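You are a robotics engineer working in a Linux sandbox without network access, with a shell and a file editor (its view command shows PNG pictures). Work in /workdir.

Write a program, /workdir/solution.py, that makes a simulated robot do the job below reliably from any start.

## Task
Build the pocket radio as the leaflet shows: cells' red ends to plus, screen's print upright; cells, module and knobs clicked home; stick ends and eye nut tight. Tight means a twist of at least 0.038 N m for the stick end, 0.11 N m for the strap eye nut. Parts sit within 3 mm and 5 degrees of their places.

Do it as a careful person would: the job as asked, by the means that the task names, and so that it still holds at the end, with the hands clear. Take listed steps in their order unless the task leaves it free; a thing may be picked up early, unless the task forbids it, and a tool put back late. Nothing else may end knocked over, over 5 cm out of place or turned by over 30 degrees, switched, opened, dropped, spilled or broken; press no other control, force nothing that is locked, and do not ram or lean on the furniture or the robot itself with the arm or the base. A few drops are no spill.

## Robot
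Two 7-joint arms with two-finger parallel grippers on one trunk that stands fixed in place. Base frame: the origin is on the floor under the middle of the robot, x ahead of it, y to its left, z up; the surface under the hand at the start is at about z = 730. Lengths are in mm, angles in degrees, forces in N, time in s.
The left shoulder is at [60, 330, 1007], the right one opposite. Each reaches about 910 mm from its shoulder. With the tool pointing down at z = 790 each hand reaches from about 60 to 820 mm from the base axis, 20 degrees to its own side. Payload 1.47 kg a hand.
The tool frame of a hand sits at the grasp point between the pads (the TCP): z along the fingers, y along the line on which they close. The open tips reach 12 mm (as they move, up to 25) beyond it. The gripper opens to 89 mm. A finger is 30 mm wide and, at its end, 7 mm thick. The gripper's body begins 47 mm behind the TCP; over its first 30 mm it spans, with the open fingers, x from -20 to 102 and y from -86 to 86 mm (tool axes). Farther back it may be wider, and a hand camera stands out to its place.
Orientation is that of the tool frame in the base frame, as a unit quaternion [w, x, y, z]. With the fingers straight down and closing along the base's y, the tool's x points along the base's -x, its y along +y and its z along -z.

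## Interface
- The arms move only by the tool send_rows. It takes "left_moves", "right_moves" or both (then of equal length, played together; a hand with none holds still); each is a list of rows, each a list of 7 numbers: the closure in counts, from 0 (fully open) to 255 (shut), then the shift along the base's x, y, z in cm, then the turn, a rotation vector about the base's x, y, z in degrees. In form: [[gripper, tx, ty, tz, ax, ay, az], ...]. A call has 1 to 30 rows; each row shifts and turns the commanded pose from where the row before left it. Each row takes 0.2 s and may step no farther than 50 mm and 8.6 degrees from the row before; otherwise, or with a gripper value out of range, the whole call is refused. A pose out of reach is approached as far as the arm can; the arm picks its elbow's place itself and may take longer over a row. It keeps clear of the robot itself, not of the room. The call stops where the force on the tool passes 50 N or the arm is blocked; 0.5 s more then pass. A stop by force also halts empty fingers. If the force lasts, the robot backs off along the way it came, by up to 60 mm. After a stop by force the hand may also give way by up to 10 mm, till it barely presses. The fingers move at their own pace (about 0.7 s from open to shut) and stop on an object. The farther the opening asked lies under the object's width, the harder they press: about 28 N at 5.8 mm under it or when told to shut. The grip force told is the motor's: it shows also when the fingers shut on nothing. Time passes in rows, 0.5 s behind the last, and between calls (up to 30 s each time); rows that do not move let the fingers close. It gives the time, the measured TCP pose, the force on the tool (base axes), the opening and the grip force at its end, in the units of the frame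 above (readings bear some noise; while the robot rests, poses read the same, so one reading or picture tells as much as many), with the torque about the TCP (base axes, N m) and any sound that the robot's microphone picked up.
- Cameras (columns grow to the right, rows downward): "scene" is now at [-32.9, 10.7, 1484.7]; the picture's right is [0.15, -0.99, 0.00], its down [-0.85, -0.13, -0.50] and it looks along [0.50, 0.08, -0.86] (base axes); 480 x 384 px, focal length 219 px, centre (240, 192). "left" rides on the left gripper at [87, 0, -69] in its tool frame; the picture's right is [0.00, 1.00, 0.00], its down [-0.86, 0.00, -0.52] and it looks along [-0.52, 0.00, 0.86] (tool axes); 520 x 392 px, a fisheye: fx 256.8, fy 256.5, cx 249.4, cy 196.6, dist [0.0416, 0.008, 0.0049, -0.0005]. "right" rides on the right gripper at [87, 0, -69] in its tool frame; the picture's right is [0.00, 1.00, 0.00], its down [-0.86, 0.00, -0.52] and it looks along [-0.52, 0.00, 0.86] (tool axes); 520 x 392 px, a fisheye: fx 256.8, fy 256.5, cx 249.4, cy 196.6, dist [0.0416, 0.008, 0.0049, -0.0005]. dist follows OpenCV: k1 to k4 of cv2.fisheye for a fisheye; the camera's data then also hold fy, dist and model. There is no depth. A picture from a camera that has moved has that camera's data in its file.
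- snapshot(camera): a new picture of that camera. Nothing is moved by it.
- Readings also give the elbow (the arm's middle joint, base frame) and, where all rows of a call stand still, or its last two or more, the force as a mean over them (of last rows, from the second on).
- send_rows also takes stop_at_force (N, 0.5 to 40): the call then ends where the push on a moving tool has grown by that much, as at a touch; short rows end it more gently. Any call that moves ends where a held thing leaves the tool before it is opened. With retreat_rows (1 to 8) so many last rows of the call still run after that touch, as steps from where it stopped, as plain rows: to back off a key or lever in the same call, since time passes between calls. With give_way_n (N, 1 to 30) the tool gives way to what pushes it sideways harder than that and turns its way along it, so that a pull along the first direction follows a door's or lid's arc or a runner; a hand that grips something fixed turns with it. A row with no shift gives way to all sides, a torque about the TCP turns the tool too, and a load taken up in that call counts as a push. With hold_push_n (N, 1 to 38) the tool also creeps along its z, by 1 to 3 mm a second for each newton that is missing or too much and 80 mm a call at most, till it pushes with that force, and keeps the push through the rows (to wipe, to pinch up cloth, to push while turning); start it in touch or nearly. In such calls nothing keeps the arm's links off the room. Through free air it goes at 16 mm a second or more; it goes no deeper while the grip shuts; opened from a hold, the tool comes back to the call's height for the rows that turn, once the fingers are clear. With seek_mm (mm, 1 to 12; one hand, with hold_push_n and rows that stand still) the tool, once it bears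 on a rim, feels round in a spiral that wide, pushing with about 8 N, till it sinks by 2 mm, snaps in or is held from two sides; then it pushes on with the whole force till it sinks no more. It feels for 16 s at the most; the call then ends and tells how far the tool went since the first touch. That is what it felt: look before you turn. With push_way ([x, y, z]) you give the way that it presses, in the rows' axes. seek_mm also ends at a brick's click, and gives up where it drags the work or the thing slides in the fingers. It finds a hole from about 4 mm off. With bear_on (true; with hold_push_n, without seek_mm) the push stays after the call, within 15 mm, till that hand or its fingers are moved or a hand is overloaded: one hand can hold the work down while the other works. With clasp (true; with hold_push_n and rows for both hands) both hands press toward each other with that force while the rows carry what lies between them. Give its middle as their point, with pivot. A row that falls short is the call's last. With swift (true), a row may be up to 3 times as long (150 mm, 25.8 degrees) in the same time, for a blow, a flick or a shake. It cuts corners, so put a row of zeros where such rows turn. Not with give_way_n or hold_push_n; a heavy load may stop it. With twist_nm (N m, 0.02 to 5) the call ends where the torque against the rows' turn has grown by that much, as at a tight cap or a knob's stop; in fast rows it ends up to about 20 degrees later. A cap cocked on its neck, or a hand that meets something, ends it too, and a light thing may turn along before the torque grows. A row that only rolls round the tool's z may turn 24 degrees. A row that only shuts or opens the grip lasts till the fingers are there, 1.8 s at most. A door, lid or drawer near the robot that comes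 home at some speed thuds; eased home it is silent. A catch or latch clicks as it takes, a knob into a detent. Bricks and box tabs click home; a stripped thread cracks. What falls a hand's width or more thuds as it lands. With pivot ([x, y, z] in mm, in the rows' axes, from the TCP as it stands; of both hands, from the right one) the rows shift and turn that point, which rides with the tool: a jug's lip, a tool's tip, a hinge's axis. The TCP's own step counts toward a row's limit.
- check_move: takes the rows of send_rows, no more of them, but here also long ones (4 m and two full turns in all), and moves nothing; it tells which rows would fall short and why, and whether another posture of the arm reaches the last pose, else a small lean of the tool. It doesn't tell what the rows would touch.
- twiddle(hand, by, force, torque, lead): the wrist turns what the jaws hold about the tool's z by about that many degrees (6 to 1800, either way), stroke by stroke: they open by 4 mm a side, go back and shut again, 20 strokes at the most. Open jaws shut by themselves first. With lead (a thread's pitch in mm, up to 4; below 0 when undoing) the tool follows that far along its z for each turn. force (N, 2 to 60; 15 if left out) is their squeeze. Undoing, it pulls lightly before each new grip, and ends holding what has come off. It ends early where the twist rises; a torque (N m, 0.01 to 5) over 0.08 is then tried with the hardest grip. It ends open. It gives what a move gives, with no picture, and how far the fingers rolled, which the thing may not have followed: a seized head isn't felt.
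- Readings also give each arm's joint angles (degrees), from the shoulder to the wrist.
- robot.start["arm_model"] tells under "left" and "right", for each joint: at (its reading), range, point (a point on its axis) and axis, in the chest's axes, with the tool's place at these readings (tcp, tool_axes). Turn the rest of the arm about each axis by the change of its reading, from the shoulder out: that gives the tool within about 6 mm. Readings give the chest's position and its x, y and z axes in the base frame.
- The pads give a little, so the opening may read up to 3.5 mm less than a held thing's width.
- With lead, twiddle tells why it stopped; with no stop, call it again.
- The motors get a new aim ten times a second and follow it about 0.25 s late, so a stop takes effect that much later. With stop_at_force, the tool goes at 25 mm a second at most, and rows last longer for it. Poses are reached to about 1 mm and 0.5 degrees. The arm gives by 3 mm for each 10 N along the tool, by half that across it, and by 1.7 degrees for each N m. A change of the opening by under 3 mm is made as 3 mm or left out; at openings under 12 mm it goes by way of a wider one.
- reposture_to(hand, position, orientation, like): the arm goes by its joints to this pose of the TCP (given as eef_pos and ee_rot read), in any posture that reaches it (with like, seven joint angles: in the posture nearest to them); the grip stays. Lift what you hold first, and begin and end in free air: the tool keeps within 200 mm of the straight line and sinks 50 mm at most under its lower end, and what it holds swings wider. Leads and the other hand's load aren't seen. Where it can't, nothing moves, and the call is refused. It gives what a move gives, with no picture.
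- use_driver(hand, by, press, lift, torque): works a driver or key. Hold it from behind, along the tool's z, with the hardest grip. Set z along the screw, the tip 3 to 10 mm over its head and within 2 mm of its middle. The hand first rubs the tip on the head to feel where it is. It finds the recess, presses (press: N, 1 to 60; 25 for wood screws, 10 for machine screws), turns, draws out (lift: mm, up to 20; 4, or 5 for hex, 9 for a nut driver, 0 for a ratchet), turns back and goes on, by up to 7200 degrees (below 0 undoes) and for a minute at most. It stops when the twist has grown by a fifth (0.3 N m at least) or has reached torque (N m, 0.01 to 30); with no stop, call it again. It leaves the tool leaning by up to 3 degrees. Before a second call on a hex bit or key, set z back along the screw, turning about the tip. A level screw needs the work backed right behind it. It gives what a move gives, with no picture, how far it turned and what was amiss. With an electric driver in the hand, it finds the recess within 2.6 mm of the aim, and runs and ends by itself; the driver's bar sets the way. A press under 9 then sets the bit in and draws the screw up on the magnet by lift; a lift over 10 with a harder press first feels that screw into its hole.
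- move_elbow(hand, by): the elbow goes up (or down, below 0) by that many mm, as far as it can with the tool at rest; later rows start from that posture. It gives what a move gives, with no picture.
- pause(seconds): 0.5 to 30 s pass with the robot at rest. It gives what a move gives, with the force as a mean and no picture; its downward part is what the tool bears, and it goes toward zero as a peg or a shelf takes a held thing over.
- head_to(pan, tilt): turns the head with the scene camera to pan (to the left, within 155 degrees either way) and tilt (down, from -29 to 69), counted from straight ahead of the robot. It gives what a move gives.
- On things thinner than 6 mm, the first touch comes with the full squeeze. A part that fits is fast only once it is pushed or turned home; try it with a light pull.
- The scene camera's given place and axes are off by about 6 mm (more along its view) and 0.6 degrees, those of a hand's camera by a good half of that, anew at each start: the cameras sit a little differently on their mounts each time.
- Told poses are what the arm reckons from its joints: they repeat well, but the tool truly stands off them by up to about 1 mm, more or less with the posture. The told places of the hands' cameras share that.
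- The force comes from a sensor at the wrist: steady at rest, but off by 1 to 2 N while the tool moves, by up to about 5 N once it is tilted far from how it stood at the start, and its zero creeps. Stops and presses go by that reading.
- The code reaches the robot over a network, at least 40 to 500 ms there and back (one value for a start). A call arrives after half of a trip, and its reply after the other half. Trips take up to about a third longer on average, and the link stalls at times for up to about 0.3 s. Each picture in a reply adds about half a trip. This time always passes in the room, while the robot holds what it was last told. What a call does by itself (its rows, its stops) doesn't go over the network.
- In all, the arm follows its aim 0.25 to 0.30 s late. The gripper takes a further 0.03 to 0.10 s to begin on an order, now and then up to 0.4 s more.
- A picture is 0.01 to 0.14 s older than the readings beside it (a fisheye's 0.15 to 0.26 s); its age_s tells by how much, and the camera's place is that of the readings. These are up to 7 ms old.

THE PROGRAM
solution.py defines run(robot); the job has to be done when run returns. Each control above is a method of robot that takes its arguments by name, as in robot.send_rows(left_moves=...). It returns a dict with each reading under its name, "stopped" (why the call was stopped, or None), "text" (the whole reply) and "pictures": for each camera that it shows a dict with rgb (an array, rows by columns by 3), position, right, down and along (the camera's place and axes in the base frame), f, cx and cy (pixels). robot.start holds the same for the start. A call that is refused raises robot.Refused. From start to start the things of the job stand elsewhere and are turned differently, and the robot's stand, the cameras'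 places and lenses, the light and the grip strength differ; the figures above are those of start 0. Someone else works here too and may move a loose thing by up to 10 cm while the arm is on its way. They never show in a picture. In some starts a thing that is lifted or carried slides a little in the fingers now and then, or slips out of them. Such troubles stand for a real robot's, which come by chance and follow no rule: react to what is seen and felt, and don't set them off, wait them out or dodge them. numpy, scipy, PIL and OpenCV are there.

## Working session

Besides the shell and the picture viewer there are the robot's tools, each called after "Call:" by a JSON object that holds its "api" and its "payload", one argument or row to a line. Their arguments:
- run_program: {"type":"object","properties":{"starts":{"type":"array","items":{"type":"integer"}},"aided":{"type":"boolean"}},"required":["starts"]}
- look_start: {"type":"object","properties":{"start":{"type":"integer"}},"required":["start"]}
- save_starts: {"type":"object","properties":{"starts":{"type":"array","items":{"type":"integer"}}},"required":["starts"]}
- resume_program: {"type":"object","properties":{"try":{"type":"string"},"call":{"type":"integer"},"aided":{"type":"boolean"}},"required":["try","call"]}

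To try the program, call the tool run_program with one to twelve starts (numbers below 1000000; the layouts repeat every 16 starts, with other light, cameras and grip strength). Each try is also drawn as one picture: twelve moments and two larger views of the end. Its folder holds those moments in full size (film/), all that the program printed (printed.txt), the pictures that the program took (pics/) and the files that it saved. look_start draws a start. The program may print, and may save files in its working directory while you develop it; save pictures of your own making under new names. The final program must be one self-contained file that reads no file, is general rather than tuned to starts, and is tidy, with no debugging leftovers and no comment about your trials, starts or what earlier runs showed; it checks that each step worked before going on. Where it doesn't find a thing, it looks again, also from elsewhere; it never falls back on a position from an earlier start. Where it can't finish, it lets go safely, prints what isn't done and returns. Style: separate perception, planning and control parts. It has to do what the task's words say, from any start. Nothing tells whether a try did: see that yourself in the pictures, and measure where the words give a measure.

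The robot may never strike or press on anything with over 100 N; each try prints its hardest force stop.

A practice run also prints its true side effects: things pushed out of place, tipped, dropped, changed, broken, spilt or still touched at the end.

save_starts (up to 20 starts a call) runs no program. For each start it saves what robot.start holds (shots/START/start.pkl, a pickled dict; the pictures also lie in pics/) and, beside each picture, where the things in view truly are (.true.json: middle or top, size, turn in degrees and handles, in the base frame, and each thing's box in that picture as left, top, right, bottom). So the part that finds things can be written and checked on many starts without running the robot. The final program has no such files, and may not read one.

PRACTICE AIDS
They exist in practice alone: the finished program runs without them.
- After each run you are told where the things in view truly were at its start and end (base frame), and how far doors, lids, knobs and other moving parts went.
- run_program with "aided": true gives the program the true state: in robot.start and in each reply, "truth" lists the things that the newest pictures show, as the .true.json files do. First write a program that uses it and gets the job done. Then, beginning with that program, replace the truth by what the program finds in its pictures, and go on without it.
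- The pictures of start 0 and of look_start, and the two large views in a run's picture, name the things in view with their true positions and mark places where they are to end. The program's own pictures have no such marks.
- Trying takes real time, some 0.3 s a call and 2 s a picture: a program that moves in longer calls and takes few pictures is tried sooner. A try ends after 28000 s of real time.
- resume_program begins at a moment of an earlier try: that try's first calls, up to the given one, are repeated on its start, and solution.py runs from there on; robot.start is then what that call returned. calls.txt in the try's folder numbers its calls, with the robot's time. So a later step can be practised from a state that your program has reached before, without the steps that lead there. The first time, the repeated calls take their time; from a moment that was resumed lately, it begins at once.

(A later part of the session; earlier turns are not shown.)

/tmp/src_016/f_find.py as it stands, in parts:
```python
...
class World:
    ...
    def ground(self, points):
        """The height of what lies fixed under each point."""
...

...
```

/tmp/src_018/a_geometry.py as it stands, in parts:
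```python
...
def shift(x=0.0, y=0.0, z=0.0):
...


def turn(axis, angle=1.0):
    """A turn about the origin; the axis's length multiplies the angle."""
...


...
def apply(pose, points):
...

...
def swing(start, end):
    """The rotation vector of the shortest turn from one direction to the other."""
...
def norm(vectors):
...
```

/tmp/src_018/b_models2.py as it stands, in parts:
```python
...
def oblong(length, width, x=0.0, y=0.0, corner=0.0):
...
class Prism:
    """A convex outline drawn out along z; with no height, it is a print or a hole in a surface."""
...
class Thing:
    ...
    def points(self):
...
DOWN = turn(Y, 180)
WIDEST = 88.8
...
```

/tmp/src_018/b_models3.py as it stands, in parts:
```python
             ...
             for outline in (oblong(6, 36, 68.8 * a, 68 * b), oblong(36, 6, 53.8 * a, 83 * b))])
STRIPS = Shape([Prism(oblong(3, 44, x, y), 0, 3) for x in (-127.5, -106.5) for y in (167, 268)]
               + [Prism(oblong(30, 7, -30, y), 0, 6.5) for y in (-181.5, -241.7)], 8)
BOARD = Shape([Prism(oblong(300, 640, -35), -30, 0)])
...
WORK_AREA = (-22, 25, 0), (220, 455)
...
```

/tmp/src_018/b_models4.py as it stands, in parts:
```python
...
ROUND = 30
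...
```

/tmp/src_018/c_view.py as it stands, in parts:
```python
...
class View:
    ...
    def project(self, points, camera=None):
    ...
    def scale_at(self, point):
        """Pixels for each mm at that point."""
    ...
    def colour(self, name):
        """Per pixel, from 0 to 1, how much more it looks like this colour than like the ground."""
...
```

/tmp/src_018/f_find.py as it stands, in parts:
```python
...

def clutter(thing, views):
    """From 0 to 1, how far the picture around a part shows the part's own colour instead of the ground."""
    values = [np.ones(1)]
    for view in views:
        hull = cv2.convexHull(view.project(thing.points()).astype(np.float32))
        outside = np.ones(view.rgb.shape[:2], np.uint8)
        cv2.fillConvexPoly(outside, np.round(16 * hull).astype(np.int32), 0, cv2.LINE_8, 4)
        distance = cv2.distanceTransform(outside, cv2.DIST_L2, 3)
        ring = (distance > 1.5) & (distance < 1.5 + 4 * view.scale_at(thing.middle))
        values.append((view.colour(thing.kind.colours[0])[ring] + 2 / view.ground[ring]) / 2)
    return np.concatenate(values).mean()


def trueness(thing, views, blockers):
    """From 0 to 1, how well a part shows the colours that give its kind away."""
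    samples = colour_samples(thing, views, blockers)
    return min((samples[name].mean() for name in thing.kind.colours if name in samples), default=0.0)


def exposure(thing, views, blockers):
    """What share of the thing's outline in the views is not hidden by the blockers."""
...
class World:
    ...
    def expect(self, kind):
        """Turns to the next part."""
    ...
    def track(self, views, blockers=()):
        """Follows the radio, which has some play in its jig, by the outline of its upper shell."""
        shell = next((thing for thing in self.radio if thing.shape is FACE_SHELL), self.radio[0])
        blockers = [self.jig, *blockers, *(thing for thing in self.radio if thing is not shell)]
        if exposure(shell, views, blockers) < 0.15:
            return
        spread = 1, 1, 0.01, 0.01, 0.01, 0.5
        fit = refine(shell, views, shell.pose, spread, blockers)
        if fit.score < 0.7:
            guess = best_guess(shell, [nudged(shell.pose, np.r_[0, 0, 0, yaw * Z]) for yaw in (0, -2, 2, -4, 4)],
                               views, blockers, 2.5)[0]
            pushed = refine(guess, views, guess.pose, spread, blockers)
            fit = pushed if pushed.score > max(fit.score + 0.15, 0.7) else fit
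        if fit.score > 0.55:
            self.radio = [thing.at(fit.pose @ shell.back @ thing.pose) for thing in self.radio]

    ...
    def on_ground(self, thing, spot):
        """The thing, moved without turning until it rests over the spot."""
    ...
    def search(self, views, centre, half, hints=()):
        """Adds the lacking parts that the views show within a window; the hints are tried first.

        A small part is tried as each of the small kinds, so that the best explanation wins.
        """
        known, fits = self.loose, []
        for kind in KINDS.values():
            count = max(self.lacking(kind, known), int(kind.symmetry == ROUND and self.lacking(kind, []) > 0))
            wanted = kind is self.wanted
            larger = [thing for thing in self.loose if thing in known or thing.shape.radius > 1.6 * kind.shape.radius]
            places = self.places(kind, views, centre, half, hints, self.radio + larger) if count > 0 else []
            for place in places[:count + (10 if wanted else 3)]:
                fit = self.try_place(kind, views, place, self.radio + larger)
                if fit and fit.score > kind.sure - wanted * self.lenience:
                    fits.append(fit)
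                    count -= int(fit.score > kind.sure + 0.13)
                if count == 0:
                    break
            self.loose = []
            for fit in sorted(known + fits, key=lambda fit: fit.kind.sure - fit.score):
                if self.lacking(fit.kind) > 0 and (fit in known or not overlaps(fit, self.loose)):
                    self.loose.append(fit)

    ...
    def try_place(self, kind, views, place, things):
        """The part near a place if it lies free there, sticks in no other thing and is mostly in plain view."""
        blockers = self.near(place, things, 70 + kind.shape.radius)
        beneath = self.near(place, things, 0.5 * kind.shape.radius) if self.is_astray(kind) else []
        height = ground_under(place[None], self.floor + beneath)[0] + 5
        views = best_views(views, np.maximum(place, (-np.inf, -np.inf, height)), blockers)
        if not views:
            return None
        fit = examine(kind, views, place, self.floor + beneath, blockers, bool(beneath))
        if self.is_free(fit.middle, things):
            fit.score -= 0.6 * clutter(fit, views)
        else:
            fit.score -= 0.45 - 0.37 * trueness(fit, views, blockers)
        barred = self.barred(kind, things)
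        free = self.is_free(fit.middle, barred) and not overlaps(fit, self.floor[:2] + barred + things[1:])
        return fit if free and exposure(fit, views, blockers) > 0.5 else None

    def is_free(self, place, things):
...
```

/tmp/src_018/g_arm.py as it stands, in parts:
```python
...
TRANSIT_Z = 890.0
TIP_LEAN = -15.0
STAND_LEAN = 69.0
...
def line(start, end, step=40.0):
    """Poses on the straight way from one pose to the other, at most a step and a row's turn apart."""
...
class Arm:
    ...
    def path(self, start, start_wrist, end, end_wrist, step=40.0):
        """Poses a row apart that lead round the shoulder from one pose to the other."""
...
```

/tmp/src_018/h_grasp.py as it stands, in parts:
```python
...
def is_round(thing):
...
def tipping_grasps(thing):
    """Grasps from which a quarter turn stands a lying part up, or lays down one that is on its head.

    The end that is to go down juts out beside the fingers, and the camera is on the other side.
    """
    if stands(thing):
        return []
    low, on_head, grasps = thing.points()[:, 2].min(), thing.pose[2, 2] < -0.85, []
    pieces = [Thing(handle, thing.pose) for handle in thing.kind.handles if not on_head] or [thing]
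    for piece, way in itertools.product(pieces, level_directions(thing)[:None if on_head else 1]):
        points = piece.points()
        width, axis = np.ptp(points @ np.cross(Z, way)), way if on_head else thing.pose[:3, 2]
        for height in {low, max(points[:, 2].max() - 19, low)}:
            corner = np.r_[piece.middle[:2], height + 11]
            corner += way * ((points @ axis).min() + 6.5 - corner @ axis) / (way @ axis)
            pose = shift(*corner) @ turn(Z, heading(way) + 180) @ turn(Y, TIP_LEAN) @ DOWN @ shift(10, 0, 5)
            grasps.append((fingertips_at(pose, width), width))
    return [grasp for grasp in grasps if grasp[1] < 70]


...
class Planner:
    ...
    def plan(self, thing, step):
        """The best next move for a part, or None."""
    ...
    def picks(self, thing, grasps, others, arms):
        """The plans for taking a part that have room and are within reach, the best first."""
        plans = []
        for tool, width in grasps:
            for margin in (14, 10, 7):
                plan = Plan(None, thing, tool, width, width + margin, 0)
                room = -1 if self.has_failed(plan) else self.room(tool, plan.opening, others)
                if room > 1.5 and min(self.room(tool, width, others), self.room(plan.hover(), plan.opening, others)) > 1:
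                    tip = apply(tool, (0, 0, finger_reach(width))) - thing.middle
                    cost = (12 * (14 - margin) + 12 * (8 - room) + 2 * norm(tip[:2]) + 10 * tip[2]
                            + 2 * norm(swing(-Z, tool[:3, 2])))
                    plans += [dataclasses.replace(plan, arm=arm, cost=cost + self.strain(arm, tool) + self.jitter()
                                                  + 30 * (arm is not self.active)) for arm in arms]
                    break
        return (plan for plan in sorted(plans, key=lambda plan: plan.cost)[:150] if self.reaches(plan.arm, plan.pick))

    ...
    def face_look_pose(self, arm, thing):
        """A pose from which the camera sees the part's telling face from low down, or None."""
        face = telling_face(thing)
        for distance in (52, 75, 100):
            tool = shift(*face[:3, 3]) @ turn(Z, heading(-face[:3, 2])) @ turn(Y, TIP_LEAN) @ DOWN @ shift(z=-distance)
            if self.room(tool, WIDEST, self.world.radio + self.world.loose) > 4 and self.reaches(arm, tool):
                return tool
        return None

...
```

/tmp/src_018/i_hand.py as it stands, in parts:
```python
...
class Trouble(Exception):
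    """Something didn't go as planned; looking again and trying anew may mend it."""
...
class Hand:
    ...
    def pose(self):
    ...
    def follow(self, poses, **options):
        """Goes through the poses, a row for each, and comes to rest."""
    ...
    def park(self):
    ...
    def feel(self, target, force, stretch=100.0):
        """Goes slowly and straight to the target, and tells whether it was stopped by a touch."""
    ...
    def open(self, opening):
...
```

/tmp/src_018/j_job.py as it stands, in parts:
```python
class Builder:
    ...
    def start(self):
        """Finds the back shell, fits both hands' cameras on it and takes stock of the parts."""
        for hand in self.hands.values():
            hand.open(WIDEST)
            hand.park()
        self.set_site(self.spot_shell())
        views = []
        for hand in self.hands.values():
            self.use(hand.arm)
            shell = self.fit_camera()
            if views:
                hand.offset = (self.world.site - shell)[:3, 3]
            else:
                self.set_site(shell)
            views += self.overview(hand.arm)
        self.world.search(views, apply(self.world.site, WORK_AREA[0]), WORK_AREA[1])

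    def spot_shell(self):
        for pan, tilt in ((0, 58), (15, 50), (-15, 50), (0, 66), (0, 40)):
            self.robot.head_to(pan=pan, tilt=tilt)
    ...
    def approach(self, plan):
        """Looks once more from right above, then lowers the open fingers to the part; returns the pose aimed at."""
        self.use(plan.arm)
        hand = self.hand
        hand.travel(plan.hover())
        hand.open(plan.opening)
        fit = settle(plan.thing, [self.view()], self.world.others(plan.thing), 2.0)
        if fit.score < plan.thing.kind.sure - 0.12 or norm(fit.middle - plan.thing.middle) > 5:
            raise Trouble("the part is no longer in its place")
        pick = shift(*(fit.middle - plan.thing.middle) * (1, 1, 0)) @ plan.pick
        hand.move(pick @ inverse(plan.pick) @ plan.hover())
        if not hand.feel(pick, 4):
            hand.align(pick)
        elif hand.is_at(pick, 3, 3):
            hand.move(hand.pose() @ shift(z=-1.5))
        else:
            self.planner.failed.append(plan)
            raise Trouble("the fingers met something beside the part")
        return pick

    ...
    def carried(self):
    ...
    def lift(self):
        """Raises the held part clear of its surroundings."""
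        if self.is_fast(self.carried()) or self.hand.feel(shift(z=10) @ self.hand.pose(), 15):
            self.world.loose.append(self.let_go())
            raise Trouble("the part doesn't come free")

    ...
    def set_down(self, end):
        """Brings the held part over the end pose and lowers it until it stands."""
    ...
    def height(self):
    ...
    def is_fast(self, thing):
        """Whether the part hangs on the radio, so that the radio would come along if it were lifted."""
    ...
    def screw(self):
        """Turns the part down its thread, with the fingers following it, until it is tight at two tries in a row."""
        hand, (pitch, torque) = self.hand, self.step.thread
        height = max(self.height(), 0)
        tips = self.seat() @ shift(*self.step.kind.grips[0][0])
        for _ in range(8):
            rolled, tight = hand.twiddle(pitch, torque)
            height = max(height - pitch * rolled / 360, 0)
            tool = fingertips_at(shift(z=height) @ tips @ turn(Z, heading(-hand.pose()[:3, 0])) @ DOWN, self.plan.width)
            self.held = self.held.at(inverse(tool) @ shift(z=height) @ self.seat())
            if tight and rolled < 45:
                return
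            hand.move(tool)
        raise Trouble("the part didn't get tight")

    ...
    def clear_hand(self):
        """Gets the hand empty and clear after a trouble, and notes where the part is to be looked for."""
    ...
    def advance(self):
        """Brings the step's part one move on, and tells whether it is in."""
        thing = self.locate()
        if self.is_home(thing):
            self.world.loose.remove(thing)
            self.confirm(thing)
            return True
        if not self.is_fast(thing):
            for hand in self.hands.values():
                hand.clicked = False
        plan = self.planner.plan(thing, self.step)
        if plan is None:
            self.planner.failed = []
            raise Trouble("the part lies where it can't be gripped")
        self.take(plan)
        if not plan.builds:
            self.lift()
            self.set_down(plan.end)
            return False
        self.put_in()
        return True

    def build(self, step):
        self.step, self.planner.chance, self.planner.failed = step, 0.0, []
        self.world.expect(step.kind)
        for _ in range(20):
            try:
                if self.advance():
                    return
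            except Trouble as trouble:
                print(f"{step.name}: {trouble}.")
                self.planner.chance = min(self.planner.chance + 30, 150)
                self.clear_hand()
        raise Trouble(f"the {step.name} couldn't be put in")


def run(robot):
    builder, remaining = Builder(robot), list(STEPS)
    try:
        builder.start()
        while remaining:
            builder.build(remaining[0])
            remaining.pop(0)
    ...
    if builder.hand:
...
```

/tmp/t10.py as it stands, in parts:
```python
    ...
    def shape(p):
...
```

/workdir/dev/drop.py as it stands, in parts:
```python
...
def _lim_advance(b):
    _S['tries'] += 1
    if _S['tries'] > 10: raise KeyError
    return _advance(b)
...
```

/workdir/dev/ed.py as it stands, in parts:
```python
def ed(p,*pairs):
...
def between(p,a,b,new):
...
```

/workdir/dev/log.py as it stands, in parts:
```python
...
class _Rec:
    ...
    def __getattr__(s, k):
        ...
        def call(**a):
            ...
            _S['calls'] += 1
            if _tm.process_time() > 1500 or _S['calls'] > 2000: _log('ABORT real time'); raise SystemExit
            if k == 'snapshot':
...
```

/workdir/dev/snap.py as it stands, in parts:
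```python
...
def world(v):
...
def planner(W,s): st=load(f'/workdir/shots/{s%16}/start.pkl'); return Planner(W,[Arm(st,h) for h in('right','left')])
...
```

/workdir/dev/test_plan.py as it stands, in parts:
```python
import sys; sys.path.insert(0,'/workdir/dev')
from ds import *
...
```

View /workdir/pics/tmp.png

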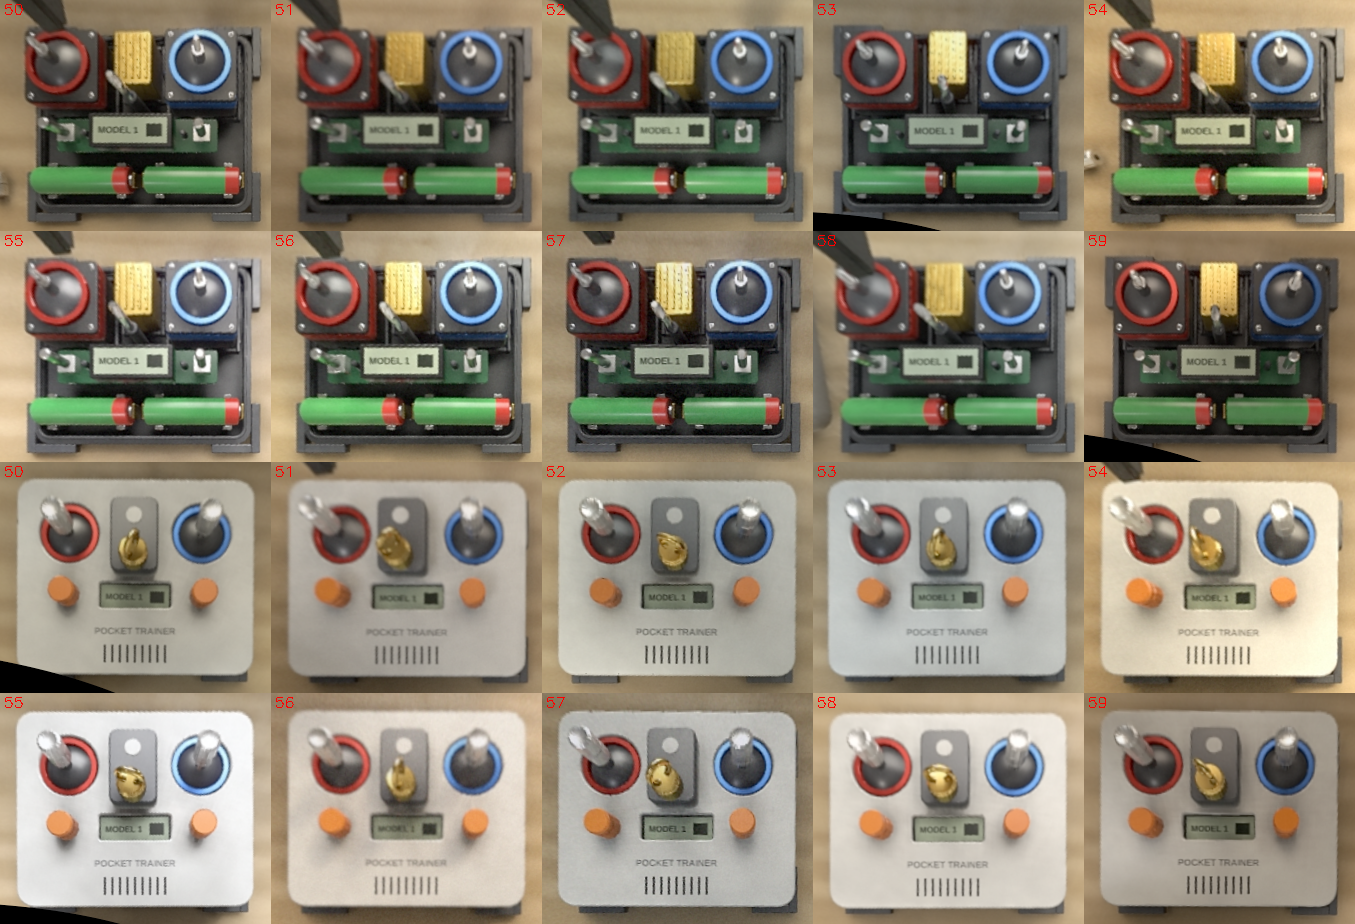

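View /workdir/pics/leaf_9.png

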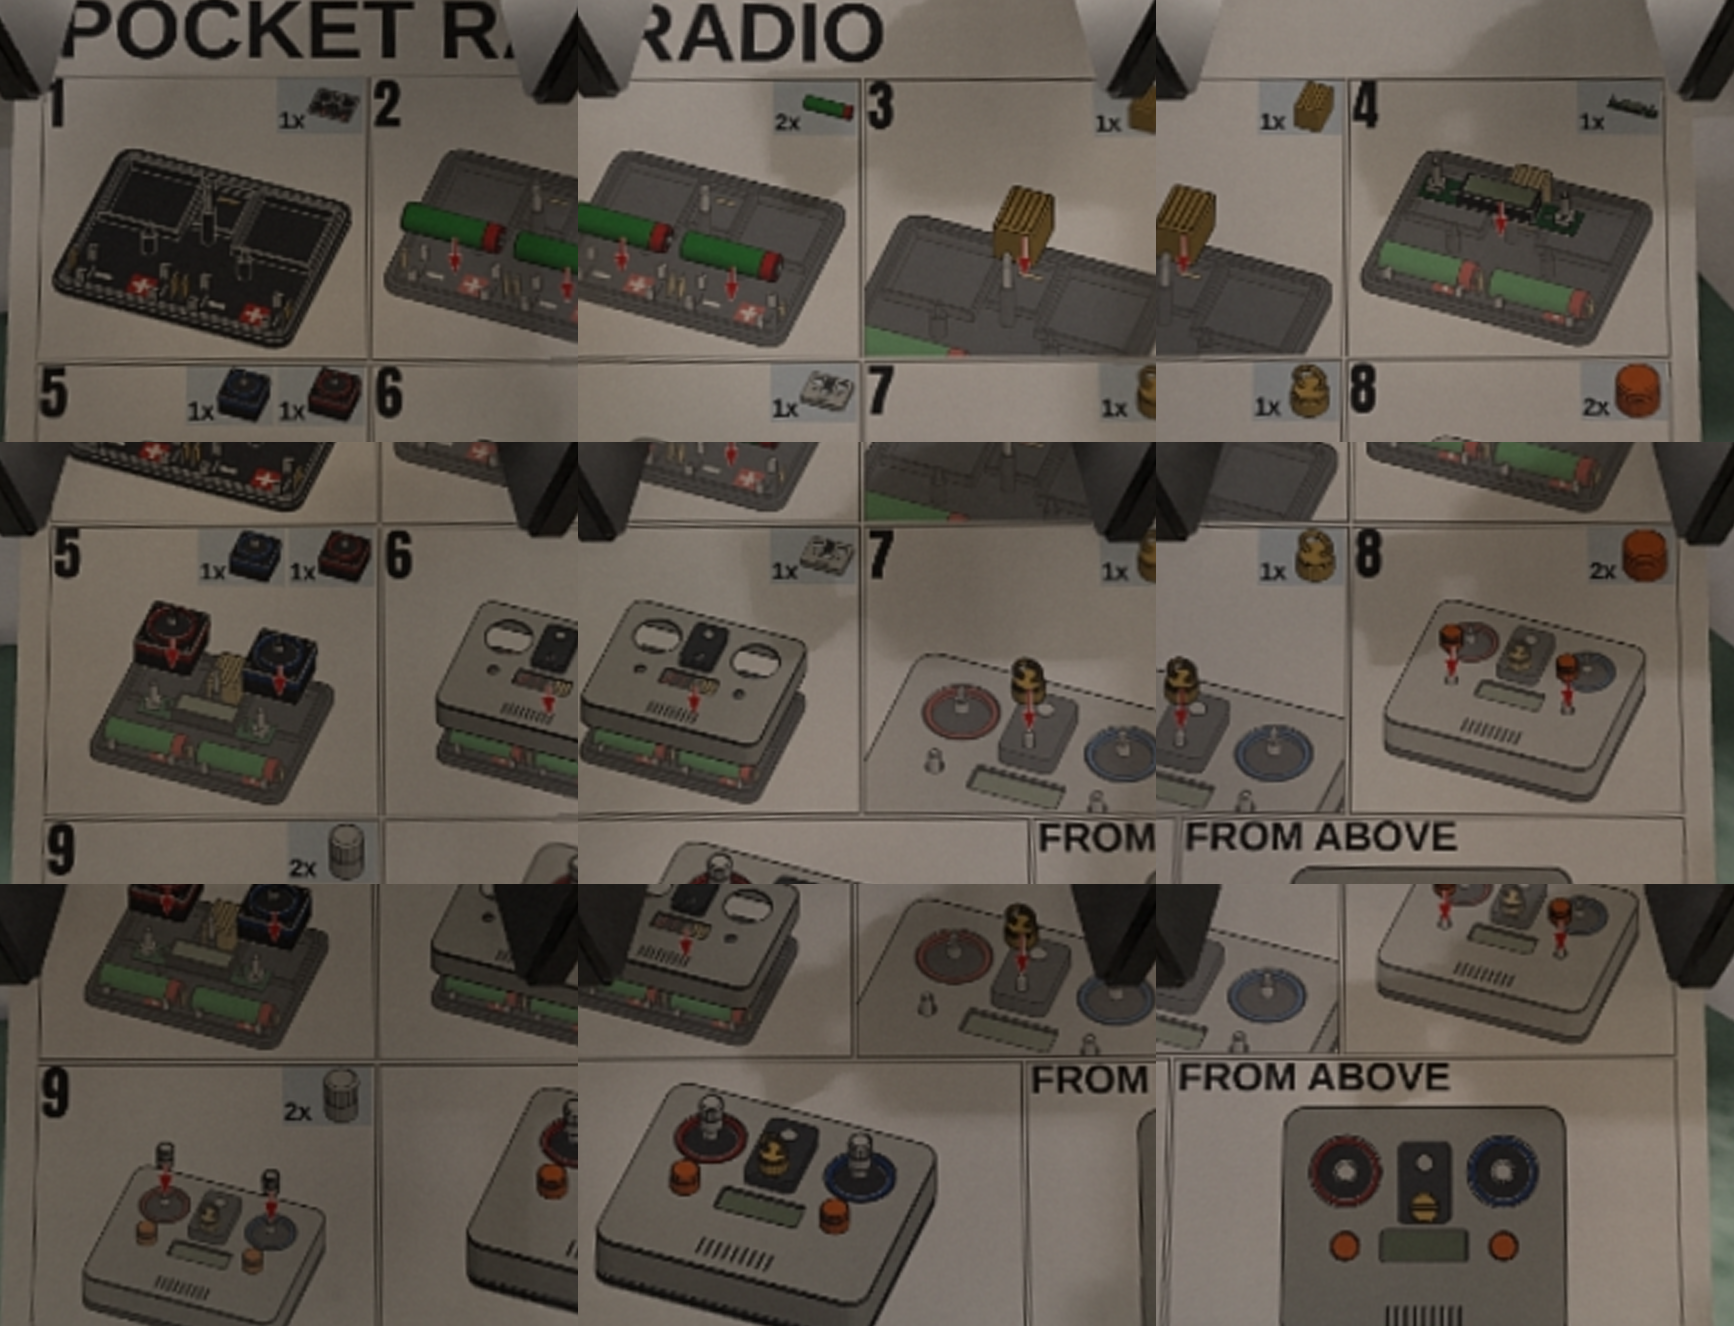

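```bash
cd /workdir && export OMP_NUM_THREADS=1 && cat > /tmp/e3.py <<'EOF'
import sys; sys.path.insert(0,'/workdir/dev')
from ed import *
ed('src/b_models3.py','''[Prism(oblong(3, 44, x, y), 0, 3) for x in (-127.5, -106.5) for y in (167, 268)]''','''[Prism(oblong(3.6, 44, x, y), 0, 3) for x in (-125.5, -104.5) for y in (165.4, 265.4)]''',
'''[Prism(oblong(30, 7, -30, y), 0, 6.5) for y in (-181.5, -241.7)], 8)''','''[Prism(oblong(30, 7.6, -30, y), 0, 6.3) for y in (-185, -245)], 5)''')
between('src/f_find.py','def clutter(','def trueness(','''def clutter(thing, views):
    """From 0 to 1, how far the picture around a part shows the part's own colour, and anything but the ground."""
    values = [np.ones((1, 2))]
    for view in views:
        hull = cv2.convexHull(view.project(thing.points()).astype(np.float32))
        outside = np.ones(view.rgb.shape[:2], np.uint8)
        cv2.fillConvexPoly(outside, np.round(16 * hull).astype(np.int32), 0, cv2.LINE_8, 4)
        distance = cv2.distanceTransform(outside, cv2.DIST_L2, 3)
        ring = (distance > 1.5) & (distance < 1.5 + 4 * view.scale_at(thing.middle))
        values.append(np.c_[view.colour(thing.kind.colours[0])[ring], 2 / view.ground[ring]])
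    return np.vstack(values).mean(0)


''')
ed('src/f_find.py','''        if exposure(shell, views, blockers) < 0.15:''','''        if exposure(shell, views, blockers) < 0.5:''',
'''        if self.is_free(fit.middle, things):
            fit.score -= 0.6 * clutter(fit, views)
        else:
            fit.score -= 0.45 - 0.37 * trueness(fit, views, blockers)
''','''        alike, foreign = clutter(fit, views)
        if self.is_free(fit.middle, things):
            fit.score -= 0.3 * (alike + foreign)
            rested = self.on_ground(fit, fit.middle)
            fit = rested if kind.symmetry == ROUND and norm(rested.middle - fit.middle) < 2.5 else fit
        else:
            fit.score -= 0.42 + 0.15 * alike - 0.37 * trueness(fit, views, blockers)
''',
'''                if fit and fit.score > kind.sure - wanted * self.lenience:
''','''                hinted = fit and any(hint.kind is kind and norm(hint.middle - fit.middle) < 25 for hint in hints)
                if fit and fit.score > kind.sure - wanted * max(self.lenience, 0.07 if hinted else 0):
''')
ed('src/g_arm.py','TIP_LEAN = -15.0','TIP_LEAN = -10.0')
ed('src/h_grasp.py','height + 11]','height + 9.4]','points[:, 2].max() - 19, low','points[:, 2].max() - 17, low',
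'@ turn(Y, TIP_LEAN) @ DOWN @ shift(z=-distance)','@ turn(Y, -15) @ DOWN @ shift(z=-distance)',
'''                            + 2 * norm(swing(-Z, tool[:3, 2])))''','''                            + 2 * norm(swing(-Z, tool[:3, 2])) + 8 * is_round(thing) * (width - thing.kind.grips[0][2]))''')
ed('src/j_job.py','kind.sure - 0.12','kind.sure - 0.15',
'''        if self.is_fast(self.carried()) or self.hand.feel(shift(z=10) @ self.hand.pose(), 15):''',
'''        way = line(self.hand.pose(), shift(z=10) @ self.hand.pose(), 2.5)
        if self.is_fast(self.carried()) or self.hand.follow(way, stop_at_force=15):''',
'''            self.set_down(plan.end)
''','''            self.set_down(plan.end)
            self.world.strayed = False
''',
'''        height = max(self.height(), 0)
''','''        height, was_tight = max(self.height(), 0), False
''','''        for _ in range(8):
            rolled''','''        for _ in range(10):
            rolled''','''            if tight and rolled < 45:
                return
''','''            if was_tight and tight and rolled < 45:
                return
            was_tight = tight
''')
EOF
python3 /tmp/e3.py; (python3 dev/test_plan.py 0 > /tmp/p0.txt 2>&1 & python3 dev/test_plan.py 1 > /tmp/p1.txt 2>&1; wait; cat /tmp/p0.txt /tmp/p1.txt | cut -c1-200); python3 /tmp/t2.py | head -4
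```

```text
0 L L R R R R L ltL L R rtR ltL t 2
2 L L R R R R L rsrtR R L ltL rsrtR t 3
4 L L L R R R L ltL R R ltL lsltL t 2
6 L L7 rtR R R R L lsltL L rsR rtR lsltL t 4
8 L L R R R R L rtR R R ltL ltL t 2
10 L L R R R R L rtR R L lsltL ltL t 2
12 L lsL R R R R L rsrtR R L rtR rtR t 2
14 L L7 R R R R L ltL L R lsltL ltR t 2
1 L L L R R R L lsltL L R rtR lsltL t 3
3 L lsL R R R R L ltL L R rtR ltL t 2
5 L L L R R L L lsltL R R rtR ltL t 2
7 L L L R R R L rtR R R lsltL ltL t 2
9 L L10 R R R R L rtR R L rsrtR ltR t 2
11 L L R R R L L lsltL L R lsltL ltL t 3
13 L L R R10 R R L rtR R lsL ltL ltR t 3
15 L R R R R R L ltL R lsL ltL ltR t 3
[-10. 235.  13.]  lm w6+14 self2.3 lB w21+14 self6.6 0.2s
[-10. 220.  13.]  lm w5+14 self2.3 lB w21+14 self6.6 0.2s
[-115. -170.   13.]  rm w6+14 self2.3 rB w21+14 self6.6 0.2s
[-115. -230.   13.]  rm w6+14 self2.3 rB w21+14 self6.6 0.2s
```

```bash
cd /workdir && for r in runs/015_* runs/016_* runs/018_*; do sed -n '/EYE NUT/,/LEFT KNOB/p' $r/log.txt | grep -E "EYE NUT|took" | sed -E 's/.*EYE NUT.* t([0-9]+) sc.*/t\1/; s/.*took.* w ([0-9.]+) off.*/w\1/' | tr '\n' ' ' | cut -c1-110; echo -n " | "; done
```

```text
t90 w15.9 t0 w16.5 
 | t90 w16.0 t0 w16.8 
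 | t90 w25.2 t0 w16.8 
 | t84 w15.9 t0 w16.8 t0 w16.5 
 |  |  | t92 w16.0 t0 w16.3 
 | t99 w24.8 t90 w16.1 t0 w16.4 
 | t90 w15.9 t0 w16.5 
 | t116 t115 t114 t115 t115 t118 t116 t119 t106 t115 t117 t116 t118 t116 t100 t118 t120 t115 t112 t113 
 |  |  | t92 w15.7 t0 w16.1 
 | t116 t118 t93 w25.2 t91 w16.0 t0 w16.4 
 | t90 w24.8 t90 w16.0 t0 w16.8 
 | t94 t90 w15.8 t0 w15.8 
 | t90 w16.0 t0 w16.3 
 | t90 w15.9 t0 w16.3 
 | t93 w24.0 t92 w24.3 t90 w16.0 t0 w16.0 
 | t90 w16.0 t0 w16.3 
 | t90 w16.0 t88 w24.4 t88 w24.8 t88 w16.0 t90 w16.0 t91 w24.4 t89 w24.8 t90 w24.4 t90 w24.4 t90 w16.0 t0 w16.4 
 | t112 w18.4 t102 w25.6 t97 w16.1 t0 w16.3 
 | t91 w24.0 t90 w16.1 t0 w16.7 
 | t113 w16.0 t0 w16.7 
 | t90 w25.3 t90 w16.1 t0 w16.8 
 | t90 w16.1 t0 w16.1 
 | t92 w15.9 t0 w15.9 
 | t112 t116 w18.4 t104 w16.0 t114 w16.3 t0 w16.8 
 | 
```

```bash
cd /workdir && export OMP_NUM_THREADS=1 && cat > /tmp/e4.py <<'EOF'
import sys; sys.path.insert(0,'/workdir/dev')
from ed import *
ed('src/h_grasp.py','''        for height in {low, max(points''','''        lean = TIP_LEAN + 12 * min(axis[2], 0)
        for height in {low, max(points''','height + 9.4]','height + 5.9 - 20 * np.sin(np.radians(lean))]','@ turn(Y, TIP_LEAN) @ DOWN @ shift(10','@ turn(Y, lean) @ DOWN @ shift(10')
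ed('src/j_job.py','''        """Finds the back shell, fits both hands' cameras on it and takes stock of the parts."""
        for hand in self.hands.values():
            hand.open(WIDEST)
            hand.park()
''','''        """Finds the back shell, fits both hands' cameras on it and takes stock of the parts."""
        for hand in self.hands.values():
            hand.open(WIDEST)
            hand.park()
        self.hand = None
''','hand.offset = (self.world.site - shell)[:3, 3]','hand.offset += (self.world.site - shell)[:3, 3]',
'''        self.world.search(views, apply(self.world.site, WORK_AREA[0]), WORK_AREA[1])

    def spot''','''        self.world.search(views, apply(self.world.site, WORK_AREA[0]), WORK_AREA[1])
        return True

    def spot''')
between('src/j_job.py','    def build(self','def run(','''    def persist(self, name, action, tries):
        """Repeats an action until it tells that it is done; after a trouble it is tried a little differently."""
        for _ in range(tries):
            try:
                if action():
                    return
            except (Trouble, ValueError, cv2.error) as trouble:
                print(f"{name}: {trouble}.")
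                if self.hand:
                    self.planner.chance = min(self.planner.chance + 30, 150)
                    self.clear_hand()
        raise Trouble(f"{tries} tries for the {name} weren't enough")

    def build(self, step):
        self.step, self.planner.chance, self.planner.failed = step, 0.0, []
        self.world.expect(step.kind)
        self.persist(step.name, self.advance, 20)


''')
ed('src/j_job.py','        builder.start()\n','        builder.persist("first look", builder.start, 3)\n')
ed('dev/drop.py',"_S['tries'] > 10","_S['tries'] > 9")
EOF
python3 /tmp/e4.py; python3 dev/test_plan.py 1 | head -3; dev/build.sh dev/drop.py; sed -i "s/_S\['calls'\] > 2000/_S['calls'] > 2600/" dev/log.py; dev/build.sh dev/drop.py
```

```text
1 L L L R R R L lsltL L R rtR lsltL t 3
3 L lsL R R R R L ltL L R rtR ltL t 2
5 L L L R R L L lsltL R R rtR ltL t 2
2120 solution.py
2120 solution.py
```

Call:
{"api": "run_program", "payload": {
  "starts": [60,61],
  "aided": true
}}

```text
start 60: the program ran to its end; ended at 2067 s after 1003 calls; force stops 0; side effects: none; picture: runs/019_start60/film.png
truly, at the start (base frame, mm): screen board middle [374.0, -15.0, 754.0], turned -89.0 degrees; throttle gimbal middle [534.0, -290.0, 765.0], turned 120.0 degrees; pitch gimbal middle [613.0, -103.0, 765.0], turned -75.0 degrees; radio face shell middle [530.0, 258.0, 760.0], turned -32.0 degrees; lithium cell middle [343.0, 285.0, 739.0], turned -90.0 degrees; lithium cell middle [502.0, 137.0, 750.0], turned 0.0 degrees; link module middle [417.0, -66.0, 754.0], turned 98.0 degrees; stick end middle [392.0, -134.0, 747.0], turned 65.0 degrees; trim knob middle [371.0, 154.0, 747.0], turned -65.0 degrees; stick end middle [413.0, -218.0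, 747.0], turned -146.0 degrees; trim knob middle [648.0, -277.0, 747.0], turned 25.0 degrees; strap eye nut middle [471.0, -77.0, 749.0], turned 128.0 degrees; radio back shell middle [543.0, 25.0, 768.0], turned -90.0 degrees; radio building board middle [508.0, 25.0, 739.0], turned -90.0 degrees; scrap tray middle [738.0, 340.0, 742.0], turned -90.0 degrees; power plug middle [590.0, 566.0, 736.0], turned -90.0 degrees
truly, at the end (base frame, mm): screen board middle [531.0, 25.0, 772.0], turned -90.0 degrees; throttle gimbal middle [572.0, 69.0, 768.0], turned 91.0 degrees; pitch gimbal middle [572.0, -19.0, 768.0], turned -89.0 degrees; radio face shell middle [543.0, 25.0, 768.0], turned -90.0 degrees; stick end middle [572.0, 69.0, 794.0], turned 61.0 degrees; trim knob middle [531.0, 69.0, 783.0], turned 0.0 degrees; trim knob middle [531.0, -19.0, 783.0], turned 80.0 degrees; strap eye nut middle [552.0, 25.0, 799.0], turned -81.0 degrees
left cell: the part slipped out of the fingers.
right cell: the part slipped out of the fingers.
link module: the part slipped out of the fingers.
screen board: the part slipped out of the fingers.
throttle gimbal: the part slipped out of the fingers.
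pitch gimbal: the part slipped out of the fingers.
face shell: the part slipped out of the fingers.
eye nut: the part slipped out of the fingers.
left knob: the part slipped out of the fingers.
right knob: the part slipped out of the fingers.
left stick end: the part slipped out of the fingers.
left stick end: the part isn't where it was expected.
right stick end: the part slipped out of the fingers.
The radio is built.

start 61: the program ran to its end; ended at 2448 s after 1198 calls; force stops 0; side effects: none; picture: runs/019_start61/film.png
truly, at the start (base frame, mm): screen board middle [435.0, -222.0, 743.0], turned -89.0 degrees; throttle gimbal middle [540.0, -196.0, 765.0], turned 74.0 degrees; pitch gimbal middle [690.0, -221.0, 765.0], turned 85.0 degrees; radio face shell middle [691.0, 235.0, 760.0], turned 93.0 degrees; lithium cell middle [552.0, -27.0, 750.0], turned -85.0 degrees; lithium cell middle [479.0, 126.0, 750.0], turned -18.0 degrees; link module middle [488.0, -85.0, 754.0], turned -4.0 degrees; stick end middle [596.0, 217.0, 747.0], turned 19.0 degrees; trim knob middle [594.0, 75.0, 747.0], turned -82.0 degrees; stick end middle [469.0, 213.0, 747.0], turned 27.0 degrees; trim knob middle [562.0, -126.0, 747.0], turned -81.0 degrees; strap eye nut middle [542.0, -277.0, 749.0], turned -174.0 degrees; radio building board middle [608.0, -25.0, 739.0], turned -90.0 degrees; radio back shell middle [643.0, -25.0, 768.0], turned -90.0 degrees
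truly, at the end (base frame, mm): screen board middle [631.0, -25.0, 772.0], turned -90.0 degrees; throttle gimbal middle [672.0, 19.0, 768.0], turned 90.0 degrees; pitch gimbal middle [672.0, -69.0, 768.0], turned -179.0 degrees; radio face shell middle [643.0, -25.0, 768.0], turned -90.0 degrees; stick end middle [672.0, -69.0, 794.0], turned -39.0 degrees; trim knob middle [631.0, -69.0, 783.0], turned -162.0 degrees; stick end middle [672.0, 19.0, 794.0], turned 112.0 degrees; trim knob middle [631.0, 19.0, 783.0], turned -26.0 degrees; strap eye nut middle [652.0, -25.0, 799.0], turned 12.0 degrees
left cell: the part slipped out of the fingers.
left cell: the fingers met something beside the part.
left cell: the fingers met something beside the part.
left cell: the fingers met something beside the part.
left cell: the fingers closed to 26.4 mm instead of 18.
left cell: the fingers met something beside the part.
right cell: the part slipped out of the fingers.
link module: the part slipped out of the fingers.
screen board: the fingers met something beside the part.
screen board: the part slipped out of the fingers.
throttle gimbal: the part slipped out of the fingers.
pitch gimbal: the part slipped out of the fingers.
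face shell: the part slipped out of the fingers.
eye nut: the part slipped out of the fingers.
eye nut: the fingers met something beside the part.
left knob: the part slipped out of the fingers.
right knob: the part slipped out of the fingers.
left stick end: the part slipped out of the fingers.
right stick end: the part slipped out of the fingers.
The radio is built.
```

```bash
cd /workdir; ls runs | tail -15; grep -n "== step\|!!!" runs/019_start60/log.txt | head -80
```

```text
016_start47
017_start48
017_start49
018_start50
018_start51
018_start52
018_start53
018_start54
018_start55
018_start56
018_start57
018_start58
018_start59
019_start60
019_start61
7:80 #57 == step left cell
12:118 #73 !!! the part slipped out of the fingers
30:212 #131 == step right cell
41:281 #172 !!! the part slipped out of the fingers
58:356 #213 == step link module
65:394 #235 !!! the part slipped out of the fingers
82:463 #279 == step screen board
87:495 #297 !!! the part slipped out of the fingers
101:582 #335 == step throttle gimbal
107:618 #356 !!! the part slipped out of the fingers
118:688 #397 == step pitch gimbal
123:720 #414 !!! the part slipped out of the fingers
136:797 #459 == step face shell
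142:832 #482 !!! the part slipped out of the fingers
151:898 #526 == step eye nut
165:1006 #590 !!! the part slipped out of the fingers
185:1240 #635 == step left knob
192:1272 #655 !!! the part slipped out of the fingers
208:1332 #695 == step right knob
216:1363 #713 !!! the part slipped out of the fingers
231:1428 #752 == step left stick end
245:1518 #802 !!! the part slipped out of the fingers
247:1521 #804 !!! the robot refused a move (it found no way there; nothing moved)
249:1534 #811 !!! the part isn't where it was expected
274:1807 #910 == step right stick end
287:1885 #954 !!! the part slipped out of the fingers
```

```bash
cd /workdir; cat dev/build.sh; wc -l src/*; cat dev/drop.py; cat dev/ends.py
```

```text
#!/bin/bash
# usage: dev/build.sh [final]
cd /workdir
if [ "$1" = final ]; then cat src/*.py > solution.py; else cat src/*.py dev/log.py $1 > solution.py; fi
python3 -m py_compile solution.py && rm -rf __pycache__; wc -l solution.py
   82 src/a_geometry.py
   17 src/b_models.py
  174 src/b_models2.py
   47 src/b_models3.py
  102 src/b_models4.py
  104 src/c_view.py
   69 src/d_calib.py
  115 src/e_fit.py
  297 src/f_find.py
   27 src/f_marks.py
   99 src/g_arm.py
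  307 src/h_grasp.py
  155 src/i_hand.py
  412 src/j_job.py
 2007 total


# ---- development only: lets each part fall once, to practise the recovery
_enter = Builder.enter
_rng = np.random.default_rng(); _done = set(); _SKIP = ()
def _drop_enter(b):
    if b.step.name in _done or b.step.name in _SKIP: return _enter(b)
    _done.add(b.step.name); h = b.hand
    start, target = h.pose(), raised(b.plan.end)
    over = h.arm.path(raised(start), h.read("joint angles")[6], target, h.arm.posture(target)[6])
    mode = _rng.random() < 0.5
    k = len(over) - 1 if mode else int(_rng.integers(1, max(len(over) - 2, 2)))
    poses = line(start, over[0])[:-1] + over[:k + 1]
    if mode:
        poses += line(over[-1], shift(*_rng.uniform(-35, 35, 2)) @ over[-1])[1:]
    else:
        poses += over[k + 1:k + 2]
    _log('DROP', b.step.name, 'over radio' if mode else 'on the way', poses[-1][:3, 3])
    rows = np.array([[255., *(e - s)[:3, 3] / 10, *turn_between(s, e)] for s, e in zip(poses, [*poses[1:], poses[-1]])])
    rows[-(1 if mode else 3):, 0] = closure_for(b.plan.width + 8)
    for i in range(0, len(rows), 30): h.call(h.robot.send_rows, **{h.side + '_moves': rows[i:i + 30].tolist()})
    h.follow([h.pose()] * 3)
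    raise Trouble('injected drop not noticed')
Builder.enter = _drop_enter
_build = Builder.build
def _skip_build(b, step):
    _S['tries'] = 0
    try: _build(b, step)
    except (Trouble, KeyError):
        _log('SKIPPED', step.name); b.clear_hand()
        b.world.loose = [t for t in b.world.loose if t.kind is not step.kind or t.score > .6 and b.world.is_free(t.middle, b.world.radio)]
        b.world.radio.append(Thing(step.kind.shape, b.world.seat(step), step.kind))
Builder.build = _skip_build
_advance = Builder.advance
def _lim_advance(b):
    _S['tries'] += 1
    if _S['tries'] > 9: raise KeyError
    return _advance(b)
Builder.advance = _lim_advance
# usage: ends.py RUNPREFIX : the radio before the face shell and at the end, for each start (dev builds only)
import sys; sys.path.insert(0,'/workdir/dev')
from snap import *
import re
ims=[[],[]]
for r in sorted(glob.glob(f'/workdir/runs/{sys.argv[1]}_*')):
    L=open(r+'/log.txt').read(); run=r.split('/')[-1]
    for row,pat in enumerate((r'confirm p(\d+).*pitch gimbal',r'confirm p(\d+).*stick end')):
        m=re.findall(pat,L)
        if not m: ims[row].append(np.zeros((231,271,3),np.uint8)); continue
        V=[snap(run,int(m[-1])-k) for k in (0,1)]; fr=V[0].d['site']@shift(z=(22,34)[row])
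        v=max(V,key=lambda v:in_sight(v,apply(fr,np.c_[np.mgrid[-60:61:20,-70:71:20].reshape(2,-1).T,np.zeros(56)])).mean())
        im=v.flattened(fr@turn(Z,180),(77,90),1.5).clip(0,255); im=(255*(im/255)**.7).astype(np.uint8).copy(); cv2.putText(im,run[-2:],(3,14),0,.5,(255,0,0),1); ims[row].append(im[:231,:271])
A=ims[0]+ims[1]
while len(A)%5: A.append(A[0]*0)
cv2.imwrite('/workdir/pics/tmp.png',np.vstack([np.hstack(A[i:i+5]) for i in range(0,len(A),5)])[...,::-1])
```

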